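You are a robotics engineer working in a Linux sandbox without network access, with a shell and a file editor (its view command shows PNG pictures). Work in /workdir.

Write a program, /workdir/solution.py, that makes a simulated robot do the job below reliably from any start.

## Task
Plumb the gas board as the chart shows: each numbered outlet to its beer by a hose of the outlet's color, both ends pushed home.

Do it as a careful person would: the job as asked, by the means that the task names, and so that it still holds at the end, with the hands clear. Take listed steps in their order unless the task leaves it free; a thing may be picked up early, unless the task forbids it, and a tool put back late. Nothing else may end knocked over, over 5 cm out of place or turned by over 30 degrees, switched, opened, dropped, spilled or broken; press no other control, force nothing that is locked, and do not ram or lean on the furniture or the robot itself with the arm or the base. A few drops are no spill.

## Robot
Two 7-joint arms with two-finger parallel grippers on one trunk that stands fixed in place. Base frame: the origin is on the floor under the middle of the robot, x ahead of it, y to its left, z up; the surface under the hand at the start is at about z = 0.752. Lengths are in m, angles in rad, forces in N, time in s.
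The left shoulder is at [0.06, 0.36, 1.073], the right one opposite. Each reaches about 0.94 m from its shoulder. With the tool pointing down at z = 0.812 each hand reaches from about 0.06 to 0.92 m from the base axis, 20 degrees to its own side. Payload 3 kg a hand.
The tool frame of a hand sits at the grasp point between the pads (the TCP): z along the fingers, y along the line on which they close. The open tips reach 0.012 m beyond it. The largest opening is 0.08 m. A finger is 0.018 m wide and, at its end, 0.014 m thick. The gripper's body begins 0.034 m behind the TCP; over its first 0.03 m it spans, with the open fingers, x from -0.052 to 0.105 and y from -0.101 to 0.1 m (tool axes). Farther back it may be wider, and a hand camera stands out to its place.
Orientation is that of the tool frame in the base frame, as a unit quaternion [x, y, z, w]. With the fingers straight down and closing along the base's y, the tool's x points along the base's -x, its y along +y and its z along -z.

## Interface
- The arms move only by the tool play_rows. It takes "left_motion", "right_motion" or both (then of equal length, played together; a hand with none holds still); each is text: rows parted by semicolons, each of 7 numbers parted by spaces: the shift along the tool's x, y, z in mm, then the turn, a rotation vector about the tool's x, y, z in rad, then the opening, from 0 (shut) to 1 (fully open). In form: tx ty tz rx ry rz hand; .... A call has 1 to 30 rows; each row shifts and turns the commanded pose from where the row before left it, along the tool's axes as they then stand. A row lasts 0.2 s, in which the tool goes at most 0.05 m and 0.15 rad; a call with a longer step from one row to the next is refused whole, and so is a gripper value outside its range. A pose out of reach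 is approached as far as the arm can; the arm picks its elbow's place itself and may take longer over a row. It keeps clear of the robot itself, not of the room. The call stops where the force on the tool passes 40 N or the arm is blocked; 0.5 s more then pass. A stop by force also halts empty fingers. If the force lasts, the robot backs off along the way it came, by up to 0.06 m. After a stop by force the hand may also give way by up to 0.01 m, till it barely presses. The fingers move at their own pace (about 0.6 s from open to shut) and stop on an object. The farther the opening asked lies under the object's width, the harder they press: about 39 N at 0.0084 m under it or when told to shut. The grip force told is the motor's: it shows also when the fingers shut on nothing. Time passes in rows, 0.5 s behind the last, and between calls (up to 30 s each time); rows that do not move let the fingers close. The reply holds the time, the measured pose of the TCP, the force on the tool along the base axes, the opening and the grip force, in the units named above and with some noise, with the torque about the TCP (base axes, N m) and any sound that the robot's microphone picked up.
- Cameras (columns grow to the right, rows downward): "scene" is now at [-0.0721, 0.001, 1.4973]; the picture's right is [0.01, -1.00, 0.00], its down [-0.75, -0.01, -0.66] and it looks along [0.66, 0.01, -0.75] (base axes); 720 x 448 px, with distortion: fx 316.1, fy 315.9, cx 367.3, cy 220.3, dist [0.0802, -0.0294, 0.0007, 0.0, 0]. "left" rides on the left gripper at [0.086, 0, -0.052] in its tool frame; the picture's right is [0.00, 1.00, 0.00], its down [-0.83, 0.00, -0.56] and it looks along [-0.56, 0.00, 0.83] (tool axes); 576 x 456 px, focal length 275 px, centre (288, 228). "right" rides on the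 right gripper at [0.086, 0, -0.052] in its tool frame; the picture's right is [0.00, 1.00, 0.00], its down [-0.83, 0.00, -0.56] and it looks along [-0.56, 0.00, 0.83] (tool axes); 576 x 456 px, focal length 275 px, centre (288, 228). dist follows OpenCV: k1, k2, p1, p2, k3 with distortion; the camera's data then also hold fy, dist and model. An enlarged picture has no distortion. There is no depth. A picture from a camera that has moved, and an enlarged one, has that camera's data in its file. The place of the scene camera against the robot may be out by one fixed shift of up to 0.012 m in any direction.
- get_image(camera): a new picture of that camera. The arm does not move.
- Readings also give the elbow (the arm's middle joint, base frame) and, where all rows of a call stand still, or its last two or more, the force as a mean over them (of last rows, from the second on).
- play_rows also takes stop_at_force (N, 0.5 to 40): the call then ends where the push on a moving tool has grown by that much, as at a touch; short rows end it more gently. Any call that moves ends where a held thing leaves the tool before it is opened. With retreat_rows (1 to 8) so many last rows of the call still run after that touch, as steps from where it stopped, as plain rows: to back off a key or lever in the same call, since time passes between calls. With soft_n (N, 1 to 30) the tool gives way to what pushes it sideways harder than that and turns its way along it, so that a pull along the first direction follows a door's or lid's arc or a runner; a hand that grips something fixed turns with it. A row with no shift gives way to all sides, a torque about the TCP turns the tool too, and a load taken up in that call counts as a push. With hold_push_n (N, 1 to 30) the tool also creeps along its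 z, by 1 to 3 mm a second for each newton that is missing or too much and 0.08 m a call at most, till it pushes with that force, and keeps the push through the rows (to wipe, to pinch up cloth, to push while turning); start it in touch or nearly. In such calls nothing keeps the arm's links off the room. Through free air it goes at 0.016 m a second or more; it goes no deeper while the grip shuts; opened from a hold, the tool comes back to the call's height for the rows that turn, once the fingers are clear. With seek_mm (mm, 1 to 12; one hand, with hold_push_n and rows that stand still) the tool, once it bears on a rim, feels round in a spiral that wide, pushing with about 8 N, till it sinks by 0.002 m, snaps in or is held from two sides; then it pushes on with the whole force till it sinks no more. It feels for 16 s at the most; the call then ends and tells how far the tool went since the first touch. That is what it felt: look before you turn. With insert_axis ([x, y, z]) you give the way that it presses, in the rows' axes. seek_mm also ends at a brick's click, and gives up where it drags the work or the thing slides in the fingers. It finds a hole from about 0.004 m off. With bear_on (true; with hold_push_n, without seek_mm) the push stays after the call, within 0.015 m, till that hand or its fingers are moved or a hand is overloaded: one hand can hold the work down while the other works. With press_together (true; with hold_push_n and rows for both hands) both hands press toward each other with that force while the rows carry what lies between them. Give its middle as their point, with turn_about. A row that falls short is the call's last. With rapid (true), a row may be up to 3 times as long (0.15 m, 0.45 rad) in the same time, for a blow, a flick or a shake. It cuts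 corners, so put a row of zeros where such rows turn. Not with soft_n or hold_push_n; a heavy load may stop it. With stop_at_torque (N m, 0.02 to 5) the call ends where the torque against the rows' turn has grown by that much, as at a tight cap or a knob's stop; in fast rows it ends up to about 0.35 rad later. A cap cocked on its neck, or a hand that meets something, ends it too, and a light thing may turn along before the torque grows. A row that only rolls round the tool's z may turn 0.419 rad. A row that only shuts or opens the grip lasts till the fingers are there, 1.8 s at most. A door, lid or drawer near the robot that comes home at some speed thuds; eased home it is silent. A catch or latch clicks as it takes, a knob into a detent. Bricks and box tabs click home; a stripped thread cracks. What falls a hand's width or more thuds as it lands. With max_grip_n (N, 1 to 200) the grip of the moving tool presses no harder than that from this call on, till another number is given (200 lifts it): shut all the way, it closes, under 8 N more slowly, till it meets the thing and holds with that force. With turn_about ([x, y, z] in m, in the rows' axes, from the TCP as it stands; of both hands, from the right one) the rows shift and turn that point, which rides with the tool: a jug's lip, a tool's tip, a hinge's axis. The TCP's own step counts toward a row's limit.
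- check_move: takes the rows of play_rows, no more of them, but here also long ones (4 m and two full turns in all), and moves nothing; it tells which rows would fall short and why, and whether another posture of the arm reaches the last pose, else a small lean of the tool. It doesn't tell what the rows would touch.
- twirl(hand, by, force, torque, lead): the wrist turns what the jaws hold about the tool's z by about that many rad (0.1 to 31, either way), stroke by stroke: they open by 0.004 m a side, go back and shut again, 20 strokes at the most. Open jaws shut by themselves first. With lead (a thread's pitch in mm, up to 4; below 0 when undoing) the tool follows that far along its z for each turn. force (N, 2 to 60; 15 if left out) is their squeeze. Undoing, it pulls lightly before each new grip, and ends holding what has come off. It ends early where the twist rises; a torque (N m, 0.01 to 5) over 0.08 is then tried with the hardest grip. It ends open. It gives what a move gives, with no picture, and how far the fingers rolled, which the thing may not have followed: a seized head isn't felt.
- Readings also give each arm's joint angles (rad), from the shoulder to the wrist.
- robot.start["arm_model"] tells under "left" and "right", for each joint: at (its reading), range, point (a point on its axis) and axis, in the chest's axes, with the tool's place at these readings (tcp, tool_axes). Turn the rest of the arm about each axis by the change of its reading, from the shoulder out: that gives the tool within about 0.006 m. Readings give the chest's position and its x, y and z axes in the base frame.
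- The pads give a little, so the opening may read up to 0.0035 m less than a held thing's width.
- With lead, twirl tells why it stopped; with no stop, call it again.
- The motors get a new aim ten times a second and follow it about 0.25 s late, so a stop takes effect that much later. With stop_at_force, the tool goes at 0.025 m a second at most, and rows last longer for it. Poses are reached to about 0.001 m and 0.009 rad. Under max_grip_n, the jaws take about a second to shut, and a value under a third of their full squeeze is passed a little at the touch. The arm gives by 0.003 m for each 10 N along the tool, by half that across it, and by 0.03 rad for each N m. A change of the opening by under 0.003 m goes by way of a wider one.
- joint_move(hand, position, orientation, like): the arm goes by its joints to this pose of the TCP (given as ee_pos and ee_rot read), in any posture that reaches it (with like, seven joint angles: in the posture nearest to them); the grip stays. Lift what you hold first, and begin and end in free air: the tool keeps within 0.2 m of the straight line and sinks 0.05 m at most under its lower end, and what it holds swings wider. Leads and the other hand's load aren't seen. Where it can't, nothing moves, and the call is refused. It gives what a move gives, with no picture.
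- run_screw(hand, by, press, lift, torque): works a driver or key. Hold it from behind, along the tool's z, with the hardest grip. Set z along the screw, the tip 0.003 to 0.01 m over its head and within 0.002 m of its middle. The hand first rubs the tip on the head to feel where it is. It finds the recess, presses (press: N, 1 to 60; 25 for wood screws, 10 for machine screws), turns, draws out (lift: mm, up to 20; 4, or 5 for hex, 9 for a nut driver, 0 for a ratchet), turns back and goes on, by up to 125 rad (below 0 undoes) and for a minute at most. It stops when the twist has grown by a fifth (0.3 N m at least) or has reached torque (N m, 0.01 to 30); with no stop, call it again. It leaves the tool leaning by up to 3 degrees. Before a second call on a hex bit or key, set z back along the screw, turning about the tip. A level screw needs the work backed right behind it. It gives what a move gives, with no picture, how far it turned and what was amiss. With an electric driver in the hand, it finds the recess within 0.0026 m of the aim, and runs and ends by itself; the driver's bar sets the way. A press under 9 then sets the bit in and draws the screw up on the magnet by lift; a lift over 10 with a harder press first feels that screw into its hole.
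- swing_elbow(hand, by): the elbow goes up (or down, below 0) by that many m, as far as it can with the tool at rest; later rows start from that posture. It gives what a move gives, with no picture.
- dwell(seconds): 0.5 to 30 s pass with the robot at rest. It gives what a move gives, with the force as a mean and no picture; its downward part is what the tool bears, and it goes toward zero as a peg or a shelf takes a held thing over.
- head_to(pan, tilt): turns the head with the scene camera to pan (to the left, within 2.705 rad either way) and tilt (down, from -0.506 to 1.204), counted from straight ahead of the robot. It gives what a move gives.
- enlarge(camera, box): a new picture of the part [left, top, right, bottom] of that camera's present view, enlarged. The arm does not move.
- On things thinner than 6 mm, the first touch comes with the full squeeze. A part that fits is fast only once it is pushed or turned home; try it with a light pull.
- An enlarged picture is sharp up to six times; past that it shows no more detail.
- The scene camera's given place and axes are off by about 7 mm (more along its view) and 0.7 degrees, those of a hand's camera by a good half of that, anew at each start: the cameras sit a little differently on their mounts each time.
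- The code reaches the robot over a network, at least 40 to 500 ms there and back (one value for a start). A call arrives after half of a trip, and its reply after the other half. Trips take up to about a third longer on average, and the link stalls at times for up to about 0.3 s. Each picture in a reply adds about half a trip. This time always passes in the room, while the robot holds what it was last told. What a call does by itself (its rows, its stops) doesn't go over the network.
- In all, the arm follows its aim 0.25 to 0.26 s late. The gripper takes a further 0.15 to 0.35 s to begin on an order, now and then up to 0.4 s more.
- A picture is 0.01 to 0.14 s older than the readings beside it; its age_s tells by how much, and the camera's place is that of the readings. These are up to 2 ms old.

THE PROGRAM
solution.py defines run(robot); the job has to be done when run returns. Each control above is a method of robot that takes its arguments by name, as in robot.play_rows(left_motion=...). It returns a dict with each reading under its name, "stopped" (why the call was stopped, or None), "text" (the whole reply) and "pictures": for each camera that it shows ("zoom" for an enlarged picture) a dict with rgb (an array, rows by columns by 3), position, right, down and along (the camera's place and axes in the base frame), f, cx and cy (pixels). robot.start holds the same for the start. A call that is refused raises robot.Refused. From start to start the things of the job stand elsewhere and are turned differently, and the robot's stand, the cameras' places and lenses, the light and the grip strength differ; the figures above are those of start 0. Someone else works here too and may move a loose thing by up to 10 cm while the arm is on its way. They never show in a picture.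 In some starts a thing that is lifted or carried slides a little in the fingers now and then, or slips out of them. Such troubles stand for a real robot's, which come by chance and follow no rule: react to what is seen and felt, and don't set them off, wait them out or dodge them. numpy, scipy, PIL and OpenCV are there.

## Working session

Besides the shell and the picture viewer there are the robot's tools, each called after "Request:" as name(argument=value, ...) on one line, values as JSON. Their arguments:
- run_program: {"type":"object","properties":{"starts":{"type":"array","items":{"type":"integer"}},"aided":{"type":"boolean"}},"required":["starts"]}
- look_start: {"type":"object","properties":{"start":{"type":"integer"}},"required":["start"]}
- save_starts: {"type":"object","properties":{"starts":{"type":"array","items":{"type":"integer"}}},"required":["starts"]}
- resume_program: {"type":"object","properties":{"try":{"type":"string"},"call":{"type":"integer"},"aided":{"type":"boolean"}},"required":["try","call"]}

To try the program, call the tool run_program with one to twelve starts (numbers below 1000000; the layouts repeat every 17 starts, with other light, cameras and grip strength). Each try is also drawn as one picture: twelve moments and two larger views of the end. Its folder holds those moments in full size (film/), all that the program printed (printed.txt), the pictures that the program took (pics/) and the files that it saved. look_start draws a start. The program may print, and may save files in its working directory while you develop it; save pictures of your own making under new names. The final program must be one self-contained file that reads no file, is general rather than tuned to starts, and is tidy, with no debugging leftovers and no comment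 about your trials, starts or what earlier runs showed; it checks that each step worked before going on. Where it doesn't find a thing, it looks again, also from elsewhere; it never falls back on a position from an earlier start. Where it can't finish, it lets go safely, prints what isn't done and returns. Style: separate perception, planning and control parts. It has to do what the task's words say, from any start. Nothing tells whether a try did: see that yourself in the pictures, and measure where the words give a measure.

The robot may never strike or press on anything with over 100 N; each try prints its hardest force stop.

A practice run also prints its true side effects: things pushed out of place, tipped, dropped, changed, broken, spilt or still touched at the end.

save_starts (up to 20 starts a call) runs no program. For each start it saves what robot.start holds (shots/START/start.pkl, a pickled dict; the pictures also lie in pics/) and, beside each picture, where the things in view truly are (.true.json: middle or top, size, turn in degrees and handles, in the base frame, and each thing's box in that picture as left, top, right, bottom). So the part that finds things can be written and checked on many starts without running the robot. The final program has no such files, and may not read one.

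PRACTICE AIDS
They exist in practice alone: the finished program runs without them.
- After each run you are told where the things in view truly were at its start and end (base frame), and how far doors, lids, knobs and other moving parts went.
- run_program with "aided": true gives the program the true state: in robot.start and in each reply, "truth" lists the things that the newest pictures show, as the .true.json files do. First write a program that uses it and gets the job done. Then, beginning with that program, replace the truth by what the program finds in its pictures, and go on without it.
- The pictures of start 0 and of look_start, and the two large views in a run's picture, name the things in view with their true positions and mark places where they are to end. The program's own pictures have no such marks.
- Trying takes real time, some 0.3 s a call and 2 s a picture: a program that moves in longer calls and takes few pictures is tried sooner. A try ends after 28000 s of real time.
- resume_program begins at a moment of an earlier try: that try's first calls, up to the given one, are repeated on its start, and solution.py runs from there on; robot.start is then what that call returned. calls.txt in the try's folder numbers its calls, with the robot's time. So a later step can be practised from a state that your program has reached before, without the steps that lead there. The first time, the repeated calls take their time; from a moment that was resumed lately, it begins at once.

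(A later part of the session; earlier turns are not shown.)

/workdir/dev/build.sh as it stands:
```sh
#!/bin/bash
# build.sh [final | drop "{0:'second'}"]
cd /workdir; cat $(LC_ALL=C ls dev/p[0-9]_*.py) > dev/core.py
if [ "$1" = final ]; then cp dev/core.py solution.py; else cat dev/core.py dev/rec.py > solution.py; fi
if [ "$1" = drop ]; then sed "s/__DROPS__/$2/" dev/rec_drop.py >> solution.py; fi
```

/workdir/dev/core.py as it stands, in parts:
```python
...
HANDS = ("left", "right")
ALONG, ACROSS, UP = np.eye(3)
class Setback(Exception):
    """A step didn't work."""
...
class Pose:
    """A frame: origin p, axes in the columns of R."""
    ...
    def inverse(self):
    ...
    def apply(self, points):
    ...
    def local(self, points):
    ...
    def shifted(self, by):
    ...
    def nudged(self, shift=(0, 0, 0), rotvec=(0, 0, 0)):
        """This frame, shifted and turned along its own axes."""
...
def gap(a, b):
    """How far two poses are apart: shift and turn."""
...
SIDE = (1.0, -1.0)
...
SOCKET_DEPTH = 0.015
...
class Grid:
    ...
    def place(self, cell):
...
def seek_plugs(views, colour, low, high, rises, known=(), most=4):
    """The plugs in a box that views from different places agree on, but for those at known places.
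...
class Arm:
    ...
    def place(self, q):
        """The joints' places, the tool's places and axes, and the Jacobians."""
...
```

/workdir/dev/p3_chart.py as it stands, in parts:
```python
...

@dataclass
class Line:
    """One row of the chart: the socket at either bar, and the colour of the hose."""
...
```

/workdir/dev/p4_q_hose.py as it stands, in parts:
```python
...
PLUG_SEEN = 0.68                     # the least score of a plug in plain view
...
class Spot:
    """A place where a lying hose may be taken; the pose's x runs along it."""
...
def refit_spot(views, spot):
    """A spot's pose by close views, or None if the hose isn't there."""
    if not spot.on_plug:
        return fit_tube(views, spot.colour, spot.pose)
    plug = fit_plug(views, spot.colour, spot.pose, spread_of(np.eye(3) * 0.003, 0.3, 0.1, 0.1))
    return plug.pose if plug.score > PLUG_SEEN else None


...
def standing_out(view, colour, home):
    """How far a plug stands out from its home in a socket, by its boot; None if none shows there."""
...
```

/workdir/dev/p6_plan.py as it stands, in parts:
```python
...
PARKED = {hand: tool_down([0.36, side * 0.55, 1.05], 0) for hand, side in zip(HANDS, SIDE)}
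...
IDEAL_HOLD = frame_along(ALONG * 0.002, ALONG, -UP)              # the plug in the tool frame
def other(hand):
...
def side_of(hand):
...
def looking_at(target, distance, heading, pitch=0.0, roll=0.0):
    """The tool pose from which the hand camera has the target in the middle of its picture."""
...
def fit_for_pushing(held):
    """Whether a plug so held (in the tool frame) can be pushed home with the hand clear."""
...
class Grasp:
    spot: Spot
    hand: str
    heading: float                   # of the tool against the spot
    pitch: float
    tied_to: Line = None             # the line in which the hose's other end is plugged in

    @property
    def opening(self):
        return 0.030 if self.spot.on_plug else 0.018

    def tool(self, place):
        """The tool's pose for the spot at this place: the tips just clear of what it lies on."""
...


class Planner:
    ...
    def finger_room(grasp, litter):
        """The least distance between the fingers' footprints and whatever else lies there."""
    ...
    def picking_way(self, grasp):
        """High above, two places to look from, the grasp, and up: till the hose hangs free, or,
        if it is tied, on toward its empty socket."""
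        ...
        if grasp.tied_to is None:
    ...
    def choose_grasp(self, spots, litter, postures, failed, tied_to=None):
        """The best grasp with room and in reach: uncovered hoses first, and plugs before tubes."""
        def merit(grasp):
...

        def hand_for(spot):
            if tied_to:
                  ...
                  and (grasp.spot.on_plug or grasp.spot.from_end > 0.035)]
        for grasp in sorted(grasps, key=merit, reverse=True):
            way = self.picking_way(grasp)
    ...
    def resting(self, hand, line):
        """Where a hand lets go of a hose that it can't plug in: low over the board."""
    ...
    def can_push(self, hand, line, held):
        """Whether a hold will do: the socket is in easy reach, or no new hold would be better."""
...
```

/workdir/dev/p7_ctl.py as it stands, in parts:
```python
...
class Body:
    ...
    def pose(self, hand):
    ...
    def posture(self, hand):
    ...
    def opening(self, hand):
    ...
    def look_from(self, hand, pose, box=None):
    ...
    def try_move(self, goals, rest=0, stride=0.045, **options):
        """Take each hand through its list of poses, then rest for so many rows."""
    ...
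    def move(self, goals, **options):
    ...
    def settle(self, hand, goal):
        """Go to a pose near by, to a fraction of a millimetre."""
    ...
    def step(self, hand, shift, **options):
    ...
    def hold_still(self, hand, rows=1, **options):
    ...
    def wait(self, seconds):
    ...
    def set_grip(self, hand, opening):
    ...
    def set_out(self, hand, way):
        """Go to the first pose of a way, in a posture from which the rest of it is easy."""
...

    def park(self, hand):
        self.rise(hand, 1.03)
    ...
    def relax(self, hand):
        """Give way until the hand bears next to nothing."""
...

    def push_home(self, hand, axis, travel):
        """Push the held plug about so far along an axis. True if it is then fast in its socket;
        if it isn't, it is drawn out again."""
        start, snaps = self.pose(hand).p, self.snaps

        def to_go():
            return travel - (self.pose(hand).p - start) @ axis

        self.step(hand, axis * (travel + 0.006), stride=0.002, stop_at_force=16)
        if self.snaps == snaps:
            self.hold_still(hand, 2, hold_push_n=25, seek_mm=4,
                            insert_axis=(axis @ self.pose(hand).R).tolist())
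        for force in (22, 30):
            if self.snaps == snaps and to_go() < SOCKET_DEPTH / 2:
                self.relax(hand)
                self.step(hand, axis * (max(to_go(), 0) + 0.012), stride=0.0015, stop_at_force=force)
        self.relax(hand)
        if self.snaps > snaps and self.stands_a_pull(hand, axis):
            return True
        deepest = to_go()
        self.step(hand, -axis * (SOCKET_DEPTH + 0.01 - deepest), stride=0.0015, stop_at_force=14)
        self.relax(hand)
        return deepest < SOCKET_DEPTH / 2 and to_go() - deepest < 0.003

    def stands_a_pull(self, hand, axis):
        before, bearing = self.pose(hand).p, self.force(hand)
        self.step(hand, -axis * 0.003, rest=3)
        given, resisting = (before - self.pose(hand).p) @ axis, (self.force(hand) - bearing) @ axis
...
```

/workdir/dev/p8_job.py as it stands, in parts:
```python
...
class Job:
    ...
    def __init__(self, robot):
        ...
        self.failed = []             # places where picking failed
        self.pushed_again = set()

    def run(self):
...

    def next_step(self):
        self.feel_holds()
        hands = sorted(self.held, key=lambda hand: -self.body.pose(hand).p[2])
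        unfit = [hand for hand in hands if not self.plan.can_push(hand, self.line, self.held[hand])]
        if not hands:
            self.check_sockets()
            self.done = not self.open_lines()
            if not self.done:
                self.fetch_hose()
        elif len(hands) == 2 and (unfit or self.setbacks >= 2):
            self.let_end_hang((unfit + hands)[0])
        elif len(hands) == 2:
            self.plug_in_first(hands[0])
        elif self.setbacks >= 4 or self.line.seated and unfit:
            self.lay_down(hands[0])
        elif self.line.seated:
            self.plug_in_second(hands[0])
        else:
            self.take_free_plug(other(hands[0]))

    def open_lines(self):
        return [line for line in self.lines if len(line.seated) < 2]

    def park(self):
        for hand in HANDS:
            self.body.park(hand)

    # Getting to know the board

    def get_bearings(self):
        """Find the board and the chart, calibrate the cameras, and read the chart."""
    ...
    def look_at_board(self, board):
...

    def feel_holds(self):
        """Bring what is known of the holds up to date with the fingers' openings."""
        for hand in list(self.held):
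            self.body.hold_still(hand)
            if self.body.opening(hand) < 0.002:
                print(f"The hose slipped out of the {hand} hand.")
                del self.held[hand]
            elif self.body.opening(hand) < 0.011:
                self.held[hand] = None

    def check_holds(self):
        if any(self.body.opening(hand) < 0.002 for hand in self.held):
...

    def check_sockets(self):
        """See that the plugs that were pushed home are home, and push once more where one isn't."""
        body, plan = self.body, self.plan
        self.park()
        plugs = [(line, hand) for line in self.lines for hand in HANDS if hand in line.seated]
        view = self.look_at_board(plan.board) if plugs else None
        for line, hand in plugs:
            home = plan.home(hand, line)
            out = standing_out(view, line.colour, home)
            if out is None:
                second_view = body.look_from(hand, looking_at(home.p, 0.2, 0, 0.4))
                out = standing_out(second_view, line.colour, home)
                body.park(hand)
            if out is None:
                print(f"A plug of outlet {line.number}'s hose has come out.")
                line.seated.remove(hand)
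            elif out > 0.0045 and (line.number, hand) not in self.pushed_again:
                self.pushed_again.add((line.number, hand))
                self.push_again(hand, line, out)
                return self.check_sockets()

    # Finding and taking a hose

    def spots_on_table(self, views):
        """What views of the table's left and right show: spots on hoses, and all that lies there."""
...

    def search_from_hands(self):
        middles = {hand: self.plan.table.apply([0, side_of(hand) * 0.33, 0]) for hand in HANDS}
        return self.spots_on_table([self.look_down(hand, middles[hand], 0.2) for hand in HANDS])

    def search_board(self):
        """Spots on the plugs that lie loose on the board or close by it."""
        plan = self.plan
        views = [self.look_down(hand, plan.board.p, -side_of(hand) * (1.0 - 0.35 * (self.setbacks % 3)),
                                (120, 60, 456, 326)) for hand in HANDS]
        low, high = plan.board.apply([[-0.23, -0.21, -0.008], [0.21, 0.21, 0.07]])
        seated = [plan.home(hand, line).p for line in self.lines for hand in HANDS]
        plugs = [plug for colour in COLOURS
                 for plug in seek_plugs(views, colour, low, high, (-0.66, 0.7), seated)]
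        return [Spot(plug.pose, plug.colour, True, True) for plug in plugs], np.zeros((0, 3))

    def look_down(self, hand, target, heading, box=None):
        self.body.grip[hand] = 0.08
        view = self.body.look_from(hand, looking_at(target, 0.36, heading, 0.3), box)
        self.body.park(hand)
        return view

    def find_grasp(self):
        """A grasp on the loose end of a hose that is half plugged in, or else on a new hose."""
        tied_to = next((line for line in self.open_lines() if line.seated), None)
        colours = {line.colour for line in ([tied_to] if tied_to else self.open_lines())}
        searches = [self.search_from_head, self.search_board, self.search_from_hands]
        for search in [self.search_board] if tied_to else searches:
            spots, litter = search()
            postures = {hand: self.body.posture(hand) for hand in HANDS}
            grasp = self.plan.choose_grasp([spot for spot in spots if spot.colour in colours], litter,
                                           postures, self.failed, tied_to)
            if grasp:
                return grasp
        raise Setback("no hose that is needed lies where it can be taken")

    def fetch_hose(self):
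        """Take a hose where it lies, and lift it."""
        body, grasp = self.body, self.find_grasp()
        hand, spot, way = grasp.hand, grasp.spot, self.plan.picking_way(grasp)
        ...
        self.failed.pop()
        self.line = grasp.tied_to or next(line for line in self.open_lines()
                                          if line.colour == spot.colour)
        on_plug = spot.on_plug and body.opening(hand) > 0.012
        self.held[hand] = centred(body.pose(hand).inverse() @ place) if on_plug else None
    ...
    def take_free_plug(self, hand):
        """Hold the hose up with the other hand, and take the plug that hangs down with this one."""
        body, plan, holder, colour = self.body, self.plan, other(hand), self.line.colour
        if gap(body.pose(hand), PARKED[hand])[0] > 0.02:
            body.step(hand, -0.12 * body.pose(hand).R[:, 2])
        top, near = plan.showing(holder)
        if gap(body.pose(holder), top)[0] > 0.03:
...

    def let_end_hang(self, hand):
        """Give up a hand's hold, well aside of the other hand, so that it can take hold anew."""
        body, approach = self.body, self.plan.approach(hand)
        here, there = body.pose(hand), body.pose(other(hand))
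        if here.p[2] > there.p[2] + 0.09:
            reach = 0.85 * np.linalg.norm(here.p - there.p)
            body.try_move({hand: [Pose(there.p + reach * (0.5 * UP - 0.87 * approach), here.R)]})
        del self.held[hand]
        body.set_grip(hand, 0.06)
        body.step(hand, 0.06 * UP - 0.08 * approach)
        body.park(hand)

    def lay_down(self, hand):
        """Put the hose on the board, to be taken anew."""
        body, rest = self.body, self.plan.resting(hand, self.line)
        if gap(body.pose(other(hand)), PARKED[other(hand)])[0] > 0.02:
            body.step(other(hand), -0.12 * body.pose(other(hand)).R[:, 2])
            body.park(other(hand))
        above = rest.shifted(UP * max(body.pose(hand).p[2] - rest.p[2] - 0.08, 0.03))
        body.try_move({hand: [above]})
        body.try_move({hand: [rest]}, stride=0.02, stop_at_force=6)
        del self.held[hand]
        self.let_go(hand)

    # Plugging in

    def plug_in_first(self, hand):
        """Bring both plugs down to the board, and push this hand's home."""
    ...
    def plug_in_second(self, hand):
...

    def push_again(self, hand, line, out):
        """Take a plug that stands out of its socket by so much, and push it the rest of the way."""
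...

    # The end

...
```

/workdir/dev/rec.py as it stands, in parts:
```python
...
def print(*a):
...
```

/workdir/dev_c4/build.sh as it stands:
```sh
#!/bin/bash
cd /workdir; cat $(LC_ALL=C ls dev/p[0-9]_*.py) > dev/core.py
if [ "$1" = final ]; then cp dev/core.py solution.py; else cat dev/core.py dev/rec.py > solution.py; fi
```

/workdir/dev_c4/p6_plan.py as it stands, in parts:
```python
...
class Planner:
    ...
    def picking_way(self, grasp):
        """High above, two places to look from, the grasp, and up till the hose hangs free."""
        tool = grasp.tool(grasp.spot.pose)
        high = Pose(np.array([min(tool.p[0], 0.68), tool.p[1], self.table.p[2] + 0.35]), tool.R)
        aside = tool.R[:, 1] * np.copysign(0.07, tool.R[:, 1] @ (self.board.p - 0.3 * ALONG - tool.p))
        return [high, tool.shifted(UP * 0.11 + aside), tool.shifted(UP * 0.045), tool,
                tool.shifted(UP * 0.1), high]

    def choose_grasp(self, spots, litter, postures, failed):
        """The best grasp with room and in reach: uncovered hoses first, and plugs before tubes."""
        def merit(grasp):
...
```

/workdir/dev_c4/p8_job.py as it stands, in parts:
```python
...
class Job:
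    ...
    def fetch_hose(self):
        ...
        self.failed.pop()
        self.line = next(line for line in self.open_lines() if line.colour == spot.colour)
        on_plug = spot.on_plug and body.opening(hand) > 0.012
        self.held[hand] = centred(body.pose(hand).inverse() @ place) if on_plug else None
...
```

View /workdir/tmp/m.png

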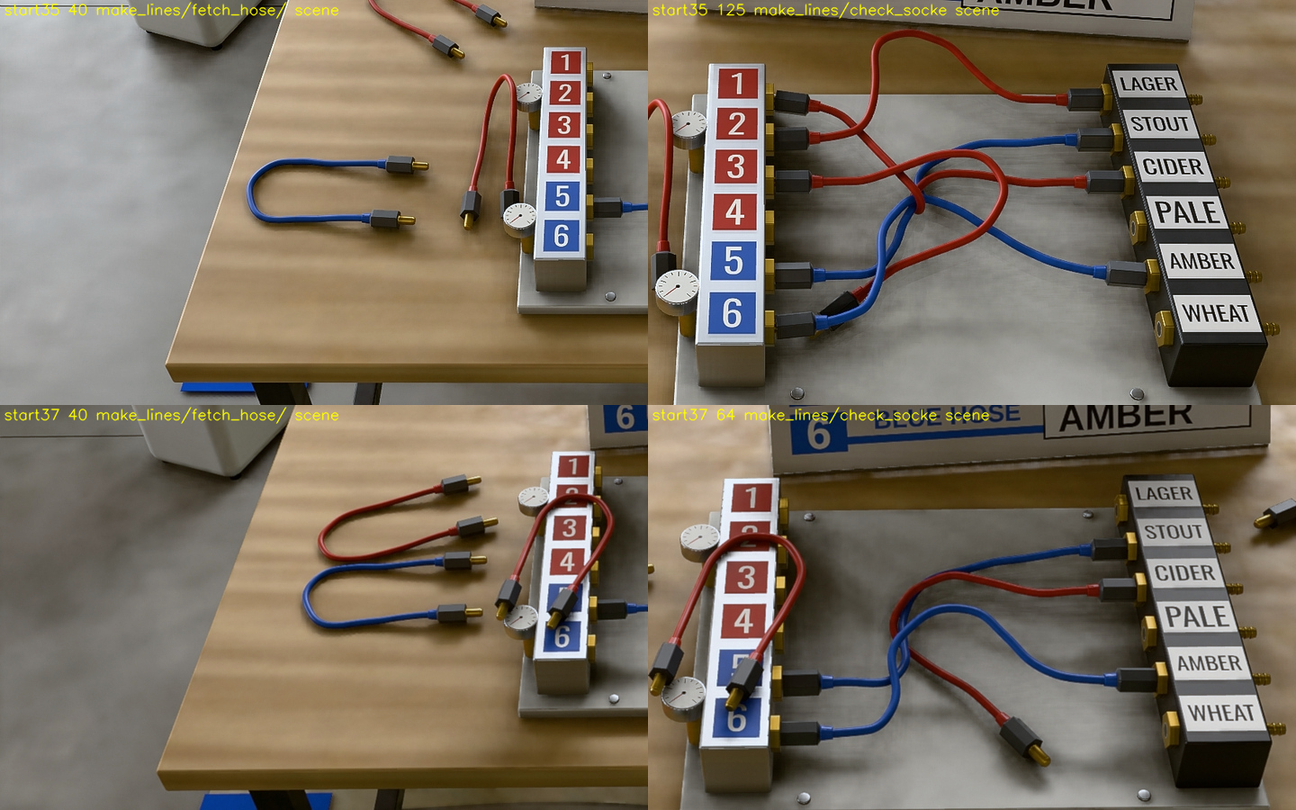

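```bash
cd /workdir; python3 - <<'E'
def sub(p,a,b):
    s=open(p).read(); assert s.count(a)==1,(p,a,s.count(a)); open(p,'w').write(s.replace(a,b))
def between(p,a,b,new):
    s=open(p).read(); i=s.index(a); j=s.index(b,i); open(p,'w').write(s[:i]+new+s[j:])
p='dev/p6_plan.py'
sub(p,'''    tied_to: Line = None             # the line in which the hose's other end is plugged in
''','')
between(p,'        """High above, two places to look from','        """The best grasp with room','''        """High above, two places to look from, the grasp, and up till the hose hangs free."""
        tool = grasp.tool(grasp.spot.pose)
        high = Pose(np.array([min(tool.p[0], 0.68), tool.p[1], self.table.p[2] + 0.35]), tool.R)
        across, inward = tool.R[:, 1], self.board.p - 0.3 * ALONG - tool.p
        aside = tool.shifted(UP * 0.11 + across * np.copysign(0.07, across @ inward))
        return [high, aside, tool.shifted(UP * 0.045), tool, tool.shifted(UP * 0.1), high]

    def choose_grasp(self, spots, litter, postures, failed):
''')
between(p,'        def hand_for(spot):','        for grasp in sorted(grasps','''        def hands_for(spot):
            y = self.board.local(spot.pose.p)[1]
            return [hand for hand in HANDS if side_of(hand) * y > -0.19]

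        grasps = [Grasp(spot, hand, heading, pitch)
                  for spot in spots if spot.on_plug or spot.from_end > 0.045
                  for hand in hands_for(spot) for pitch in (0.2, 0.0, 0.38)
                  for heading in ((np.pi,) if spot.on_plug else (0, np.pi))]
        grasps = [grasp for grasp in grasps if self.finger_room(grasp, litter) > 0.002]
''')
p='dev/p7_ctl.py'
between(p,'    def push_home(','    def stands_a_pull','''    def push_home(self, hand, axis, travel):
        """Push the held plug about so far along an axis. True if it is heard to latch and then
        stands a light pull; otherwise it is drawn back to where it was."""
        start, snaps = self.pose(hand).p, self.snaps

        def gone():
            return (self.pose(hand).p - start) @ axis

        self.step(hand, axis * (travel + 0.006), stride=0.002, stop_at_force=16)
        if self.snaps == snaps:
            self.hold_still(hand, 2, hold_push_n=25, seek_mm=4,
                            insert_axis=(axis @ self.pose(hand).R).tolist())
        for force in (22, 30):
            if self.snaps == snaps and gone() > travel - SOCKET_DEPTH / 2:
                self.relax(hand)
                self.step(hand, axis * 0.018, stride=0.0015, stop_at_force=force)
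        self.relax(hand)
        if self.snaps > snaps and self.stands_a_pull(hand, axis):
            return True
        self.draw_out(hand, axis, gone() + 0.004)
        return False

    def draw_out(self, hand, axis, travel):
        if not self.step(hand, -axis * travel, stride=0.002, stop_at_force=25):
            raise Setback("the plug sticks in its socket")

''')
p='dev/p4_q_hose.py'
sub(p,"    return plug.pose if plug.score > PLUG_SEEN else None","    return plug.pose if plug.score > PLUG_SEEN - 0.08 else None")
p='dev/p8_job.py'
between(p,'    def next_step(self):','    def open_lines','''    def next_step(self):
        self.feel_holds()
        hands = list(self.held)      # the older hold comes first
        if not hands:
            self.take_up_work()
        elif len(hands) == 2:
            unfit = [hand for hand in hands if not self.plan.can_push(hand, self.line, self.held[hand])]
            if unfit or self.setbacks:
                self.let_end_hang((unfit + hands)[0])
            else:
                self.plug_in_first(hands[0])
        elif not self.line.seated and self.setbacks < 4:
            self.take_free_plug(other(hands[0]))
        elif self.line.seated and self.setbacks < 2 and fit_for_pushing(self.held[hands[0]]):
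            self.plug_in_second(hands[0])
        else:
            self.lay_down(hands[0])

    def take_up_work(self):
        """With empty hands: mend a line that isn't right, or else begin the next one."""
        self.park()
        standing = self.check_sockets()
        for (line, hand), out in standing.items():
            if len(line.seated) == 1 or out > 0.0045 and (line, hand) not in self.reseated:
                return self.unplug(hand, line, out)
        if self.open_lines():
            return self.fetch_hose()
        self.done = True

''')
sub(p,"        self.pushed_again = set()\n","        self.reseated = set()        # plugs that were taken out and pushed in again\n")
between(p,'    def feel_holds(self):','    def check_holds','''    def feel_holds(self):
        """Bring what is known of the holds up to date with the fingers' openings."""
        self.body.wait(0.5)
        for hand in list(self.held):
            if self.body.opening(hand) < 0.002:
                print(f"The hose slipped out of the {hand} hand.")
                del self.held[hand]
            elif self.body.opening(hand) < 0.011:
                self.held[hand] = None

''')
between(p,'    def check_sockets(self):','    # Finding and taking','''    def check_sockets(self):
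        """How far each plug that was pushed home stands out; those that have come out are noted."""
        standing = {}
        view = self.look_at_board(self.plan.board)
        for line, hand in itertools.product(self.lines, HANDS):
            if hand not in line.seated:
                continue
            home = self.plan.home(hand, line)
            out = standing_out(view, line.colour, home)
            if out is None:
                out = standing_out(self.look_down(hand, home.p, 0.22), line.colour, home)
            if out is None:
                print(f"A plug of the hose of outlet {line.number} has come out.")
                line.seated.remove(hand)
            else:
                standing[line, hand] = out
        return standing

''')
between(p,'    def search_from_hands(self):','    def fetch_hose','''    def search_from_hands(self):
        table = self.plan.table
        return self.spots_on_table([self.look_down(hand, table.apply([0, side * 0.33, 0]), 0.38)
                                    for hand, side in zip(HANDS, SIDE)])

    def search_board(self):
        """Spots on the plugs that lie loose on the board or close by it, by a view of each hand."""
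        board, heading = self.plan.board, 1.2 - 0.4 * (self.setbacks % 3)
        views = [self.look_down(hand, board.p, 0.38, -side * heading, (70, 25, 506, 370))
                 for hand, side in zip(HANDS, SIDE)]
        low, high = board.apply([[-0.23, -0.25, -0.008], [0.2, 0.25, 0.07]])
        homes = [self.plan.home(hand, line).p for line in self.lines for hand in line.seated]
        plugs = [plug for colour in {line.colour for line in self.open_lines()}
                 for plug in seek_plugs(views, colour, low, high, (-0.66, 0.7), homes)]
        return [Spot(plug.pose, plug.colour, True, True) for plug in plugs], np.zeros((0, 3))

    def look_down(self, hand, target, distance, heading=0.0, box=None):
        """A steep view of a place by a hand's camera; the hand comes back to its parking place."""
        self.body.grip[hand] = 0.08
        view = self.body.look_from(hand, looking_at(target, distance, heading, 0.3), box)
        self.body.park(hand)
        return view

    def find_grasp(self):
        """A grasp on a hose that is still needed. After a drop, the search begins on the board."""
        searches = [self.search_from_head, self.search_from_hands]
        searches.insert(0 if self.line in self.open_lines() else 1, self.search_board)
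        colours = {line.colour for line in self.open_lines()}
        for search in searches:
            spots, litter = search()
            spots = [spot for spot in spots if spot.colour in colours]
            postures = {hand: self.body.posture(hand) for hand in HANDS}
            grasp = self.plan.choose_grasp(spots, litter, postures, self.failed)
            if grasp:
                return grasp
        raise Setback("no hose that is needed lies where it can be taken")

''')
sub(p,'''        self.line = grasp.tied_to or next(line for line in self.open_lines()
                                          if line.colour == spot.colour)
''','''        self.line = next(line for line in self.open_lines() if line.colour == spot.colour)
''')
between(p,'    def let_end_hang','    # Plugging in','''    def let_end_hang(self, hand):
        """Give up a hand's hold, high up and aside of the other hand, to take hold anew."""
        body, approach = self.body, self.plan.approach(hand)
        lift = self.plan.board.p[2] + 0.22 - min(body.pose(each).p[2] for each in HANDS)
        if lift > 0.02:
            body.try_move({each: [body.pose(each).shifted(UP * lift)] for each in HANDS})
        here, there = body.pose(hand), body.pose(other(hand))
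        if here.p[2] > there.p[2] + 0.09:
            reach = 0.85 * np.linalg.norm(here.p - there.p)
            body.try_move({hand: [Pose(there.p + reach * (0.5 * UP - 0.87 * approach), here.R)]})
        del self.held[hand]
        body.set_grip(hand, 0.06)
        body.step(hand, 0.06 * UP - 0.08 * approach)
        body.park(hand)

    def lay_down(self, hand):
        """Put the hose on the board."""
        body, rest = self.body, self.plan.resting(hand, self.line)
        body.back_off(other(hand))
        body.park(other(hand))
        above = rest.shifted(UP * max(body.pose(hand).p[2] - rest.p[2] - 0.08, 0.03))
        body.try_move({hand: [above]})
        body.try_move({hand: [rest]}, stride=0.005, stop_at_force=6)
        self.let_go(hand, 0.05)

''')
sub(p,'''        if gap(body.pose(hand), PARKED[hand])[0] > 0.02:
            body.step(hand, -0.12 * body.pose(hand).R[:, 2])
        top, near''','''        body.back_off(hand)
        top, near''')
sub(p,'''                del self.held[hand]
                return self.let_go(hand)''','''                return self.let_go(hand, 0.027)''')
between(p,'    def push_again','    # The end','''    def unplug(self, hand, line, out):
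        """Draw a plug from its socket, to push it in anew; if the hose's other end is loose, lift
        the hose off the board."""
        body, entry = self.body, self.plan.entry(hand, line, IDEAL_HOLD)
        depth = SOCKET_DEPTH - max(out - 0.0015, 0)
        tool = entry.nudged(ALONG * depth) @ IDEAL_HOLD.inverse()
        body.grip[hand] = 0.027
        body.set_out(hand, [tool.shifted(UP * 0.2), tool])
        body.settle(hand, tool.nudged(-UP * 0.03))
        body.move({hand: [tool]}, stride=0.003, stop_at_force=6)
        body.set_grip(hand, 0)
        try:
            if not 0.011 < body.opening(hand) < 0.02:
                raise Setback("the fingers didn't close on the plug")
            body.draw_out(hand, entry.R[:, 0], depth + 0.014)
        except Setback:
            body.set_grip(hand, 0.027)
            raise
        self.line, self.held[hand] = line, IDEAL_HOLD
        line.seated.remove(hand)
        if line.seated:
            self.reseated.add((line, hand))
        else:
            body.step(hand, 0.3 * UP - 0.05 * entry.R[:, 0], stride=0.012)

    def let_go(self, hand, opening):
        body = self.body
        del self.held[hand]
        body.set_grip(hand, opening)
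        clear = body.pose(hand).nudged(-UP * 0.035)
        body.try_move({hand: [clear, clear.shifted([-0.05, side_of(hand) * 0.08, 0.22])]})
        body.park(hand)

''')
p='dev/p7_ctl.py'
sub(p,'''    def park(self, hand):''','''    def back_off(self, hand):
        """Draw a hand back along its fingers, unless it is parked."""
        if gap(self.pose(hand), PARKED[hand])[0] > 0.02:
            self.step(hand, -0.12 * self.pose(hand).R[:, 2])

    def park(self, hand):''')
sub('dev/p3_chart.py','@dataclass\nclass Line','@dataclass(eq=False)\nclass Line')
E
bash dev/build.sh drop "{0:'show',1:'first',2:'waiting',3:'show',4:'second',5:'waiting'}"; python3 -c "import solution"
```

```text
(no output)
```

Request:
run_program(starts=[37,35,45], aided=true)

```text
start 37: the program ran to its end; ended at 2073 s after 1104 calls; force stops 0; side effects: none; picture: runs/013_start37/film.png
truly, at the start (base frame, m): red gas hose middle [0.534, 0.259, 0.744]; red hose plug middle [0.497, 0.171, 0.748], turned 178.0 degrees; red hose plug middle [0.565, 0.169, 0.748], turned 178.0 degrees; red gas hose middle [0.664, -0.486, 0.744]; red hose plug middle [0.631, -0.396, 0.748], turned -1.0 degrees; red hose plug middle [0.699, -0.396, 0.748], turned 0.0 degrees; red gas hose middle [0.741, 0.268, 0.744]; red hose plug middle [0.74, 0.172, 0.748], turned -160.0 degrees; red hose plug middle [0.803, 0.196, 0.748], turned -160.0 degrees; red gas hose middle [0.817, -0.437, 0.744]; red hose plug middle [0.744, -0.376, 0.748], turned 29.0 degrees; red hose plug middle [0.803, -0.343, 0.748], turned 29.0 degrees; blue gas hose middle [0.653, 0.267, 0.744]; blue hose plug middle [0.623, 0.176, 0.748], turned -177.0 degrees; blue hose plug middle [0.691,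 0.179, 0.748], turned -178.0 degrees; blue gas hose middle [0.591, -0.418, 0.744]
truly, at the end (base frame, m): red gas hose middle [0.66, 0.034, 0.78]; red hose plug middle [0.58, 0.005, 0.764], turned 144.0 degrees; red hose plug middle [0.579, 0.024, 0.76], turned 88.0 degrees; red gas hose middle [0.755, -0.094, 0.784]; red hose plug middle [0.77, 0.036, 0.782], turned -180.0 degrees; red hose plug middle [0.682, -0.195, 0.782], turned 0.0 degrees; red gas hose middle [0.784, -0.071, 0.789]; red hose plug middle [0.726, 0.036, 0.782], turned 1.0 degrees; red hose plug middle [0.77, -0.195, 0.782], turned 180.0 degrees; red gas hose middle [0.638, -0.095, 0.784]; red hose plug middle [0.55, -0.195, 0.782], turned 180.0 degrees; red hose plug middle [0.682, 0.036, 0.782], turned 0.0 degrees; blue gas hose middle [0.683, -0.064, 0.777]; blue hose plug middle [0.595, 0.035, 0.782], turned 2.0 degrees; blue hose plug middle [0.726, -0.195, 0.782], turned -179.0 degrees; blue gas hose middle [0.605, -0.072, 0.775]
Setback: no plug is seen to hang still from the hose
The hose slipped out of the left hand.
Setback: forced
The hose slipped out of the right hand.
Setback: forced
The hose slipped out of the left hand.
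Setback: no plug is seen to hang still from the hose
The hose slipped out of the right hand.
Setback: the plug has slid in the fingers
Setback: no hose that is needed lies where it can be taken
Setback: no hose that is needed lies where it can be taken
Setback: no hose that is needed lies where it can be taken
Setback: no hose that is needed lies where it can be taken
Setback: no hose that is needed lies where it can be taken
Setback: no hose that is needed lies where it can be taken
Setback: no hose that is needed lies where it can be taken
Setback: no hose that is needed lies where it can be taken
Setback: forced
The hose slipped out of the right hand.
Setback: no hose that is needed lies where it can be taken
Setback: no hose that is needed lies where it can be taken
Setback: no hose that is needed lies where it can be taken
Setback: no hose that is needed lies where it can be taken
Setback: no hose that is needed lies where it can be taken
Setback: no hose that is needed lies where it can be taken
Setback: no hose that is needed lies where it can be taken
Setback: no hose that is needed lies where it can be taken
Setback: no hose that is needed lies where it can be taken
Setback: no hose that is needed lies where it can be taken
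Setback: no hose that is needed lies where it can be taken
Setback: no hose that is needed lies where it can be taken
Setback: no hose that is needed lies where it can be taken
Setback: no hose that is needed lies where it can be taken
Setback: no hose that is needed lies where it can be taken
Setback: no hose that is needed lies where it can be taken
Setback: no hose that is needed lies where it can be taken
Setback: no hose that is needed lies where it can be taken
Setback: no hose that is needed lies where it can be taken
Setback: no hose that is needed lies where it can be taken
Setback: no hose that is needed lies where it can be taken
Setback: no hose that is needed lies where it can be taken
Setback: no hose that is needed lies where it can be taken
Setback: no hose that is needed lies where it can be taken
Not done: outlet 4 has 0 of its two plugs home.

start 35: the program ran to its end; ended at 1631 s after 900 calls; force stops 0; side effects: none; picture: runs/013_start35/film.png
truly, at the start (base frame, m): red gas hose middle [0.442, 0.23, 0.744]; red hose plug middle [0.451, 0.135, 0.748], turned -154.0 degrees; red hose plug middle [0.512, 0.165, 0.748], turned -154.0 degrees; red gas hose middle [0.609, -0.521, 0.744]; red hose plug middle [0.575, -0.429, 0.748], turned 1.0 degrees; red hose plug middle [0.643, -0.433, 0.748], turned 1.0 degrees; red gas hose middle [0.884, 0.202, 0.744]; red hose plug middle [0.801, 0.154, 0.748], turned 141.0 degrees; red hose plug middle [0.854, 0.111, 0.748], turned 141.0 degrees; red gas hose middle [0.759, -0.466, 0.744]; red hose plug middle [0.733, -0.374, 0.748], turned -5.0 degrees; red hose plug middle [0.801, -0.38, 0.748], turned -5.0 degrees; blue gas hose middle [0.599, 0.27, 0.744]; blue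 hose plug middle [0.559, 0.184, 0.748], turned 176.0 degrees; blue hose plug middle [0.627, 0.179, 0.748], turned 176.0 degrees; blue gas hose middle [0.519, -0.519, 0.744]
truly, at the end (base frame, m): red gas hose middle [0.671, -0.127, 0.793]; red hose plug middle [0.633, -0.245, 0.782], turned -2.0 degrees; red hose plug middle [0.719, -0.015, 0.782], turned -3.0 degrees; red gas hose middle [0.735, -0.121, 0.782]; red hose plug middle [0.72, -0.245, 0.782], turned 180.0 degrees; red hose plug middle [0.676, -0.015, 0.782], turned 1.0 degrees; red gas hose middle [0.622, -0.13, 0.801]; red hose plug middle [0.588, -0.015, 0.782], turned 1.0 degrees; red hose plug middle [0.588, -0.245, 0.782], turned -180.0 degrees; red gas hose middle [0.562, -0.126, 0.802]; red hose plug middle [0.632, -0.015, 0.782], turned -1.0 degrees; red hose plug middle [0.5, -0.245, 0.782], turned -1.0 degrees; blue gas hose middle [0.632, -0.114, 0.782]; blue hose plug middle [0.545, -0.016, 0.782], turned 3.0 degrees; blue hose plug middle [0.676, -0.245, 0.782], turned -179.0 degrees; blue gas hose middle [0.672, -0.059, 0.756]
Setback: no plug is seen to hang still from the hose
The hose slipped out of the right hand.
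Setback: forced
The hose slipped out of the left hand.
Setback: forced
The hose slipped out of the left hand.
Setback: no plug is seen to hang still from the hose
The hose slipped out of the right hand.
Setback: forced
The hose slipped out of the right hand.
Setback: no hose that is needed lies where it can be taken
Setback: no hose that is needed lies where it can be taken
Setback: no hose that is needed lies where it can be taken
Setback: no hose that is needed lies where it can be taken
Setback: no hose that is needed lies where it can be taken
Setback: no hose that is needed lies where it can be taken
Setback: no hose that is needed lies where it can be taken
Setback: no hose that is needed lies where it can be taken
Setback: no hose that is needed lies where it can be taken
Setback: no hose that is needed lies where it can be taken
Setback: no hose that is needed lies where it can be taken
Setback: no hose that is needed lies where it can be taken
Setback: no hose that is needed lies where it can be taken
Setback: no hose that is needed lies where it can be taken
Setback: no hose that is needed lies where it can be taken
Setback: no hose that is needed lies where it can be taken
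Setback: no hose that is needed lies where it can be taken
Setback: no hose that is needed lies where it can be taken
Setback: no hose that is needed lies where it can be taken
Setback: no hose that is needed lies where it can be taken
Setback: no hose that is needed lies where it can be taken
Setback: no hose that is needed lies where it can be taken
Setback: no hose that is needed lies where it can be taken
Setback: no hose that is needed lies where it can be taken
Not done: outlet 6 has 0 of its two plugs home.

start 45: the program ran to its end; ended at 2090 s after 967 calls; force stops 0; side effects: none; picture: runs/013_start45/film.png
truly, at the start (base frame, m): red gas hose middle [0.503, 0.465, 0.744]; red hose plug middle [0.458, 0.381, 0.748], turned 173.0 degrees; red hose plug middle [0.525, 0.372, 0.748], turned 173.0 degrees; red gas hose middle [0.601, -0.329, 0.744]; red hose plug middle [0.573, -0.238, 0.748], turned -4.0 degrees; red hose plug middle [0.641, -0.242, 0.748], turned -4.0 degrees; red gas hose middle [0.759, 0.402, 0.744]; red hose plug middle [0.697, 0.328, 0.748], turned 161.0 degrees; red hose plug middle [0.762, 0.306, 0.748], turned 161.0 degrees; red gas hose middle [0.716, -0.338, 0.744]; red hose plug middle [0.701, -0.244, 0.748], turned -11.0 degrees; red hose plug middle [0.767, -0.257, 0.748], turned -11.0 degrees; blue gas hose middle [0.599, 0.439, 0.744]; blue hose plug middle [0.582, 0.345, 0.748], turned -169.0 degrees; blue hose plug middle [0.649, 0.358, 0.748], turned -170.0 degrees; blue gas hose middle [0.489, -0.337, 0.744]
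truly, at the end (base frame, m): red gas hose middle [0.66, 0.051, 0.756]; red hose plug middle [0.567, 0.094, 0.76], turned 86.0 degrees; red hose plug middle [0.575, -0.001, 0.76], turned 99.0 degrees; red gas hose middle [0.706, 0.056, 0.785]; red hose plug middle [0.632, -0.045, 0.782], turned 179.0 degrees; red hose plug middle [0.72, 0.186, 0.782], turned 0.0 degrees; red gas hose middle [0.569, 0.068, 0.801]; red hose plug middle [0.5, -0.045, 0.782], turned 0.0 degrees; red hose plug middle [0.632, 0.186, 0.782], turned -1.0 degrees; red gas hose middle [0.734, 0.079, 0.779]; red hose plug middle [0.72, -0.045, 0.782], turned 179.0 degrees; red hose plug middle [0.676, 0.186, 0.782], turned 0.0 degrees; blue gas hose middle [0.559, 0.08, 0.784]; blue hose plug middle [0.5, 0.186, 0.782], turned 0.0 degrees; blue hose plug middle [0.544, -0.045, 0.782], turned 180.0 degrees; blue gas hose middle [0.632, 0.085, 0.776]
Setback: no plug is seen to hang still from the hose
The hose slipped out of the left hand.
Setback: forced
The hose slipped out of the right hand.
Setback: forced
The hose slipped out of the right hand.
Setback: no plug is seen to hang still from the hose
The hose slipped out of the left hand.
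Setback: no hose that is needed lies where it can be taken
Setback: no hose that is needed lies where it can be taken
Setback: forced
The hose slipped out of the right hand.
Setback: no hose that is needed lies where it can be taken
Setback: no hose that is needed lies where it can be taken
Setback: no hose that is needed lies where it can be taken
Setback: no hose that is needed lies where it can be taken
Setback: no hose that is needed lies where it can be taken
Setback: no hose that is needed lies where it can be taken
Setback: no hose that is needed lies where it can be taken
Setback: no hose that is needed lies where it can be taken
Setback: no hose that is needed lies where it can be taken
Setback: no hose that is needed lies where it can be taken
Setback: no hose that is needed lies where it can be taken
Setback: no hose that is needed lies where it can be taken
Setback: no hose that is needed lies where it can be taken
Setback: no hose that is needed lies where it can be taken
Setback: no hose that is needed lies where it can be taken
Setback: no hose that is needed lies where it can be taken
Setback: no hose that is needed lies where it can be taken
Setback: no hose that is needed lies where it can be taken
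Setback: no hose that is needed lies where it can be taken
Setback: no hose that is needed lies where it can be taken
Setback: no hose that is needed lies where it can be taken
Setback: no hose that is needed lies where it can be taken
Setback: no hose that is needed lies where it can be taken
Setback: no hose that is needed lies where it can be taken
Not done: outlet 4 has 0 of its two plugs home.
```

```bash
cd /workdir; for r in 37 35 45; do echo == $r; grep -E "seek_plugs" runs/013_start$r/log.txt | tail -4 | sed -E 's/array//g; s/ +/ /g' | cut -c1-260; grep -c picture runs/013_start$r/log.txt; grep "picture" runs/013_start$r/log.txt | tail -7 | sed -E 's/ +/ /g'; done
```

```text
== 37
 seek_plugs 4.6s ('red', [])
 seek_plugs 2.4s ('red', [])
 seek_plugs 2.9s ('red', [])
 seek_plugs 3.2s ('red', [])
356
1090 make_lines/take_up_work/check_sockets/look_at_board/look_closely/look picture 349 scene
1091 make_lines/take_up_work/fetch_hose/find_grasp/search_from_head/look_closely/look picture 350 scene
1092 make_lines/take_up_work/fetch_hose/find_grasp/search_from_head/look_closely/look picture 351 scene
1094 make_lines/take_up_work/fetch_hose/find_grasp/search_board/look_down/look_from/look picture 352 left
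1097 make_lines/take_up_work/fetch_hose/find_grasp/search_board/look_down/look_from/look picture 353 right
1100 make_lines/take_up_work/fetch_hose/find_grasp/search_from_hands/look_down/look_from/look picture 354 left
1103 make_lines/take_up_work/fetch_hose/find_grasp/search_from_hands/look_down/look_from/look picture 355 right
== 35
 seek_plugs 2.0s ('blue', [(0.65, ([ 0.589, -0.01 , 0.762]), ([-0.99, 0.11, -0.07]))])
 seek_plugs 2.3s ('blue', [(0.6, ([ 0.588, -0.01 , 0.761]), ([-0.99, 0.1 , 0.05]))])
 seek_plugs 2.2s ('blue', [(0.65, ([ 0.588, -0.01 , 0.761]), ([-0.99, 0.1 , -0.05]))])
 seek_plugs 2.5s ('blue', [])
288
 886 make_lines/take_up_work/check_sockets/look_at_board/look_closely/look picture 281 scene
 887 make_lines/take_up_work/fetch_hose/find_grasp/search_from_head/look_closely/look picture 282 scene
 888 make_lines/take_up_work/fetch_hose/find_grasp/search_from_head/look_closely/look picture 283 scene
 890 make_lines/take_up_work/fetch_hose/find_grasp/search_board/look_down/look_from/look picture 284 left
 893 make_lines/take_up_work/fetch_hose/find_grasp/search_board/look_down/look_from/look picture 285 right
 896 make_lines/take_up_work/fetch_hose/find_grasp/search_from_hands/look_down/look_from/look picture 286 left
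 899 make_lines/take_up_work/fetch_hose/find_grasp/search_from_hands/look_down/look_from/look picture 287 right
== 45
 seek_plugs 2.6s ('red', [])
 seek_plugs 3.3s ('red', [])
 seek_plugs 4.1s ('red', [(0.81, ([ 0.577, -0. , 0.759]), ([-0.99, -0.15, 0.03]))])
 seek_plugs 5.3s ('red', [(0.75, ([0.576, 0. , 0.761]), ([-0.99, -0.15, 0.07]))])
306
 953 make_lines/take_up_work/check_sockets/look_at_board/look_closely/look picture 299 scene
 954 make_lines/take_up_work/fetch_hose/find_grasp/search_from_head/look_closely/look picture 300 scene
 955 make_lines/take_up_work/fetch_hose/find_grasp/search_from_head/look_closely/look picture 301 scene
 957 make_lines/take_up_work/fetch_hose/find_grasp/search_board/look_down/look_from/look picture 302 left
 960 make_lines/take_up_work/fetch_hose/find_grasp/search_board/look_down/look_from/look picture 303 right
 963 make_lines/take_up_work/fetch_hose/find_grasp/search_from_hands/look_down/look_from/look picture 304 left
 966 make_lines/take_up_work/fetch_hose/find_grasp/search_from_hands/look_down/look_from/look picture 305 right
```

```bash
cd /workdir; ls; ls dev; wc -l dev/p*.py; cat dev/build.sh
```

```text
dev
dev_c4
pics
runs
shots
solution.py
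start0
tmp
__pycache__
aid.py
build.sh
core.py
dig.sh
geo.py
kin.py
lg.sh
lib0.py
mont.py
p0_head.py
p1_dims.py
p2_view.py
p3_chart.py
p4_plug.py
p4_q_hose.py
p5_arm.py
p6_plan.py
p7_ctl.py
p8_job.py
pushes.py
rec.py
rec_drop.py
show.py
t_ba.py
t_board.py
t_prof.py
  108 dev/p0_head.py
   45 dev/p1_dims.py
  223 dev/p2_view.py
   98 dev/p3_chart.py
  218 dev/p4_plug.py
  123 dev/p4_q_hose.py
   70 dev/p5_arm.py
  192 dev/p6_plan.py
  183 dev/p7_ctl.py
  410 dev/p8_job.py
   20 dev/pushes.py
 1690 total
#!/bin/bash
# build.sh [final | drop "{0:'second'}"]
cd /workdir; cat $(LC_ALL=C ls dev/p[0-9]_*.py) > dev/core.py
if [ "$1" = final ]; then cp dev/core.py solution.py; else cat dev/core.py dev/rec.py > solution.py; fi
if [ "$1" = drop ]; then sed "s/__DROPS__/$2/" dev/rec_drop.py >> solution.py; fi
```

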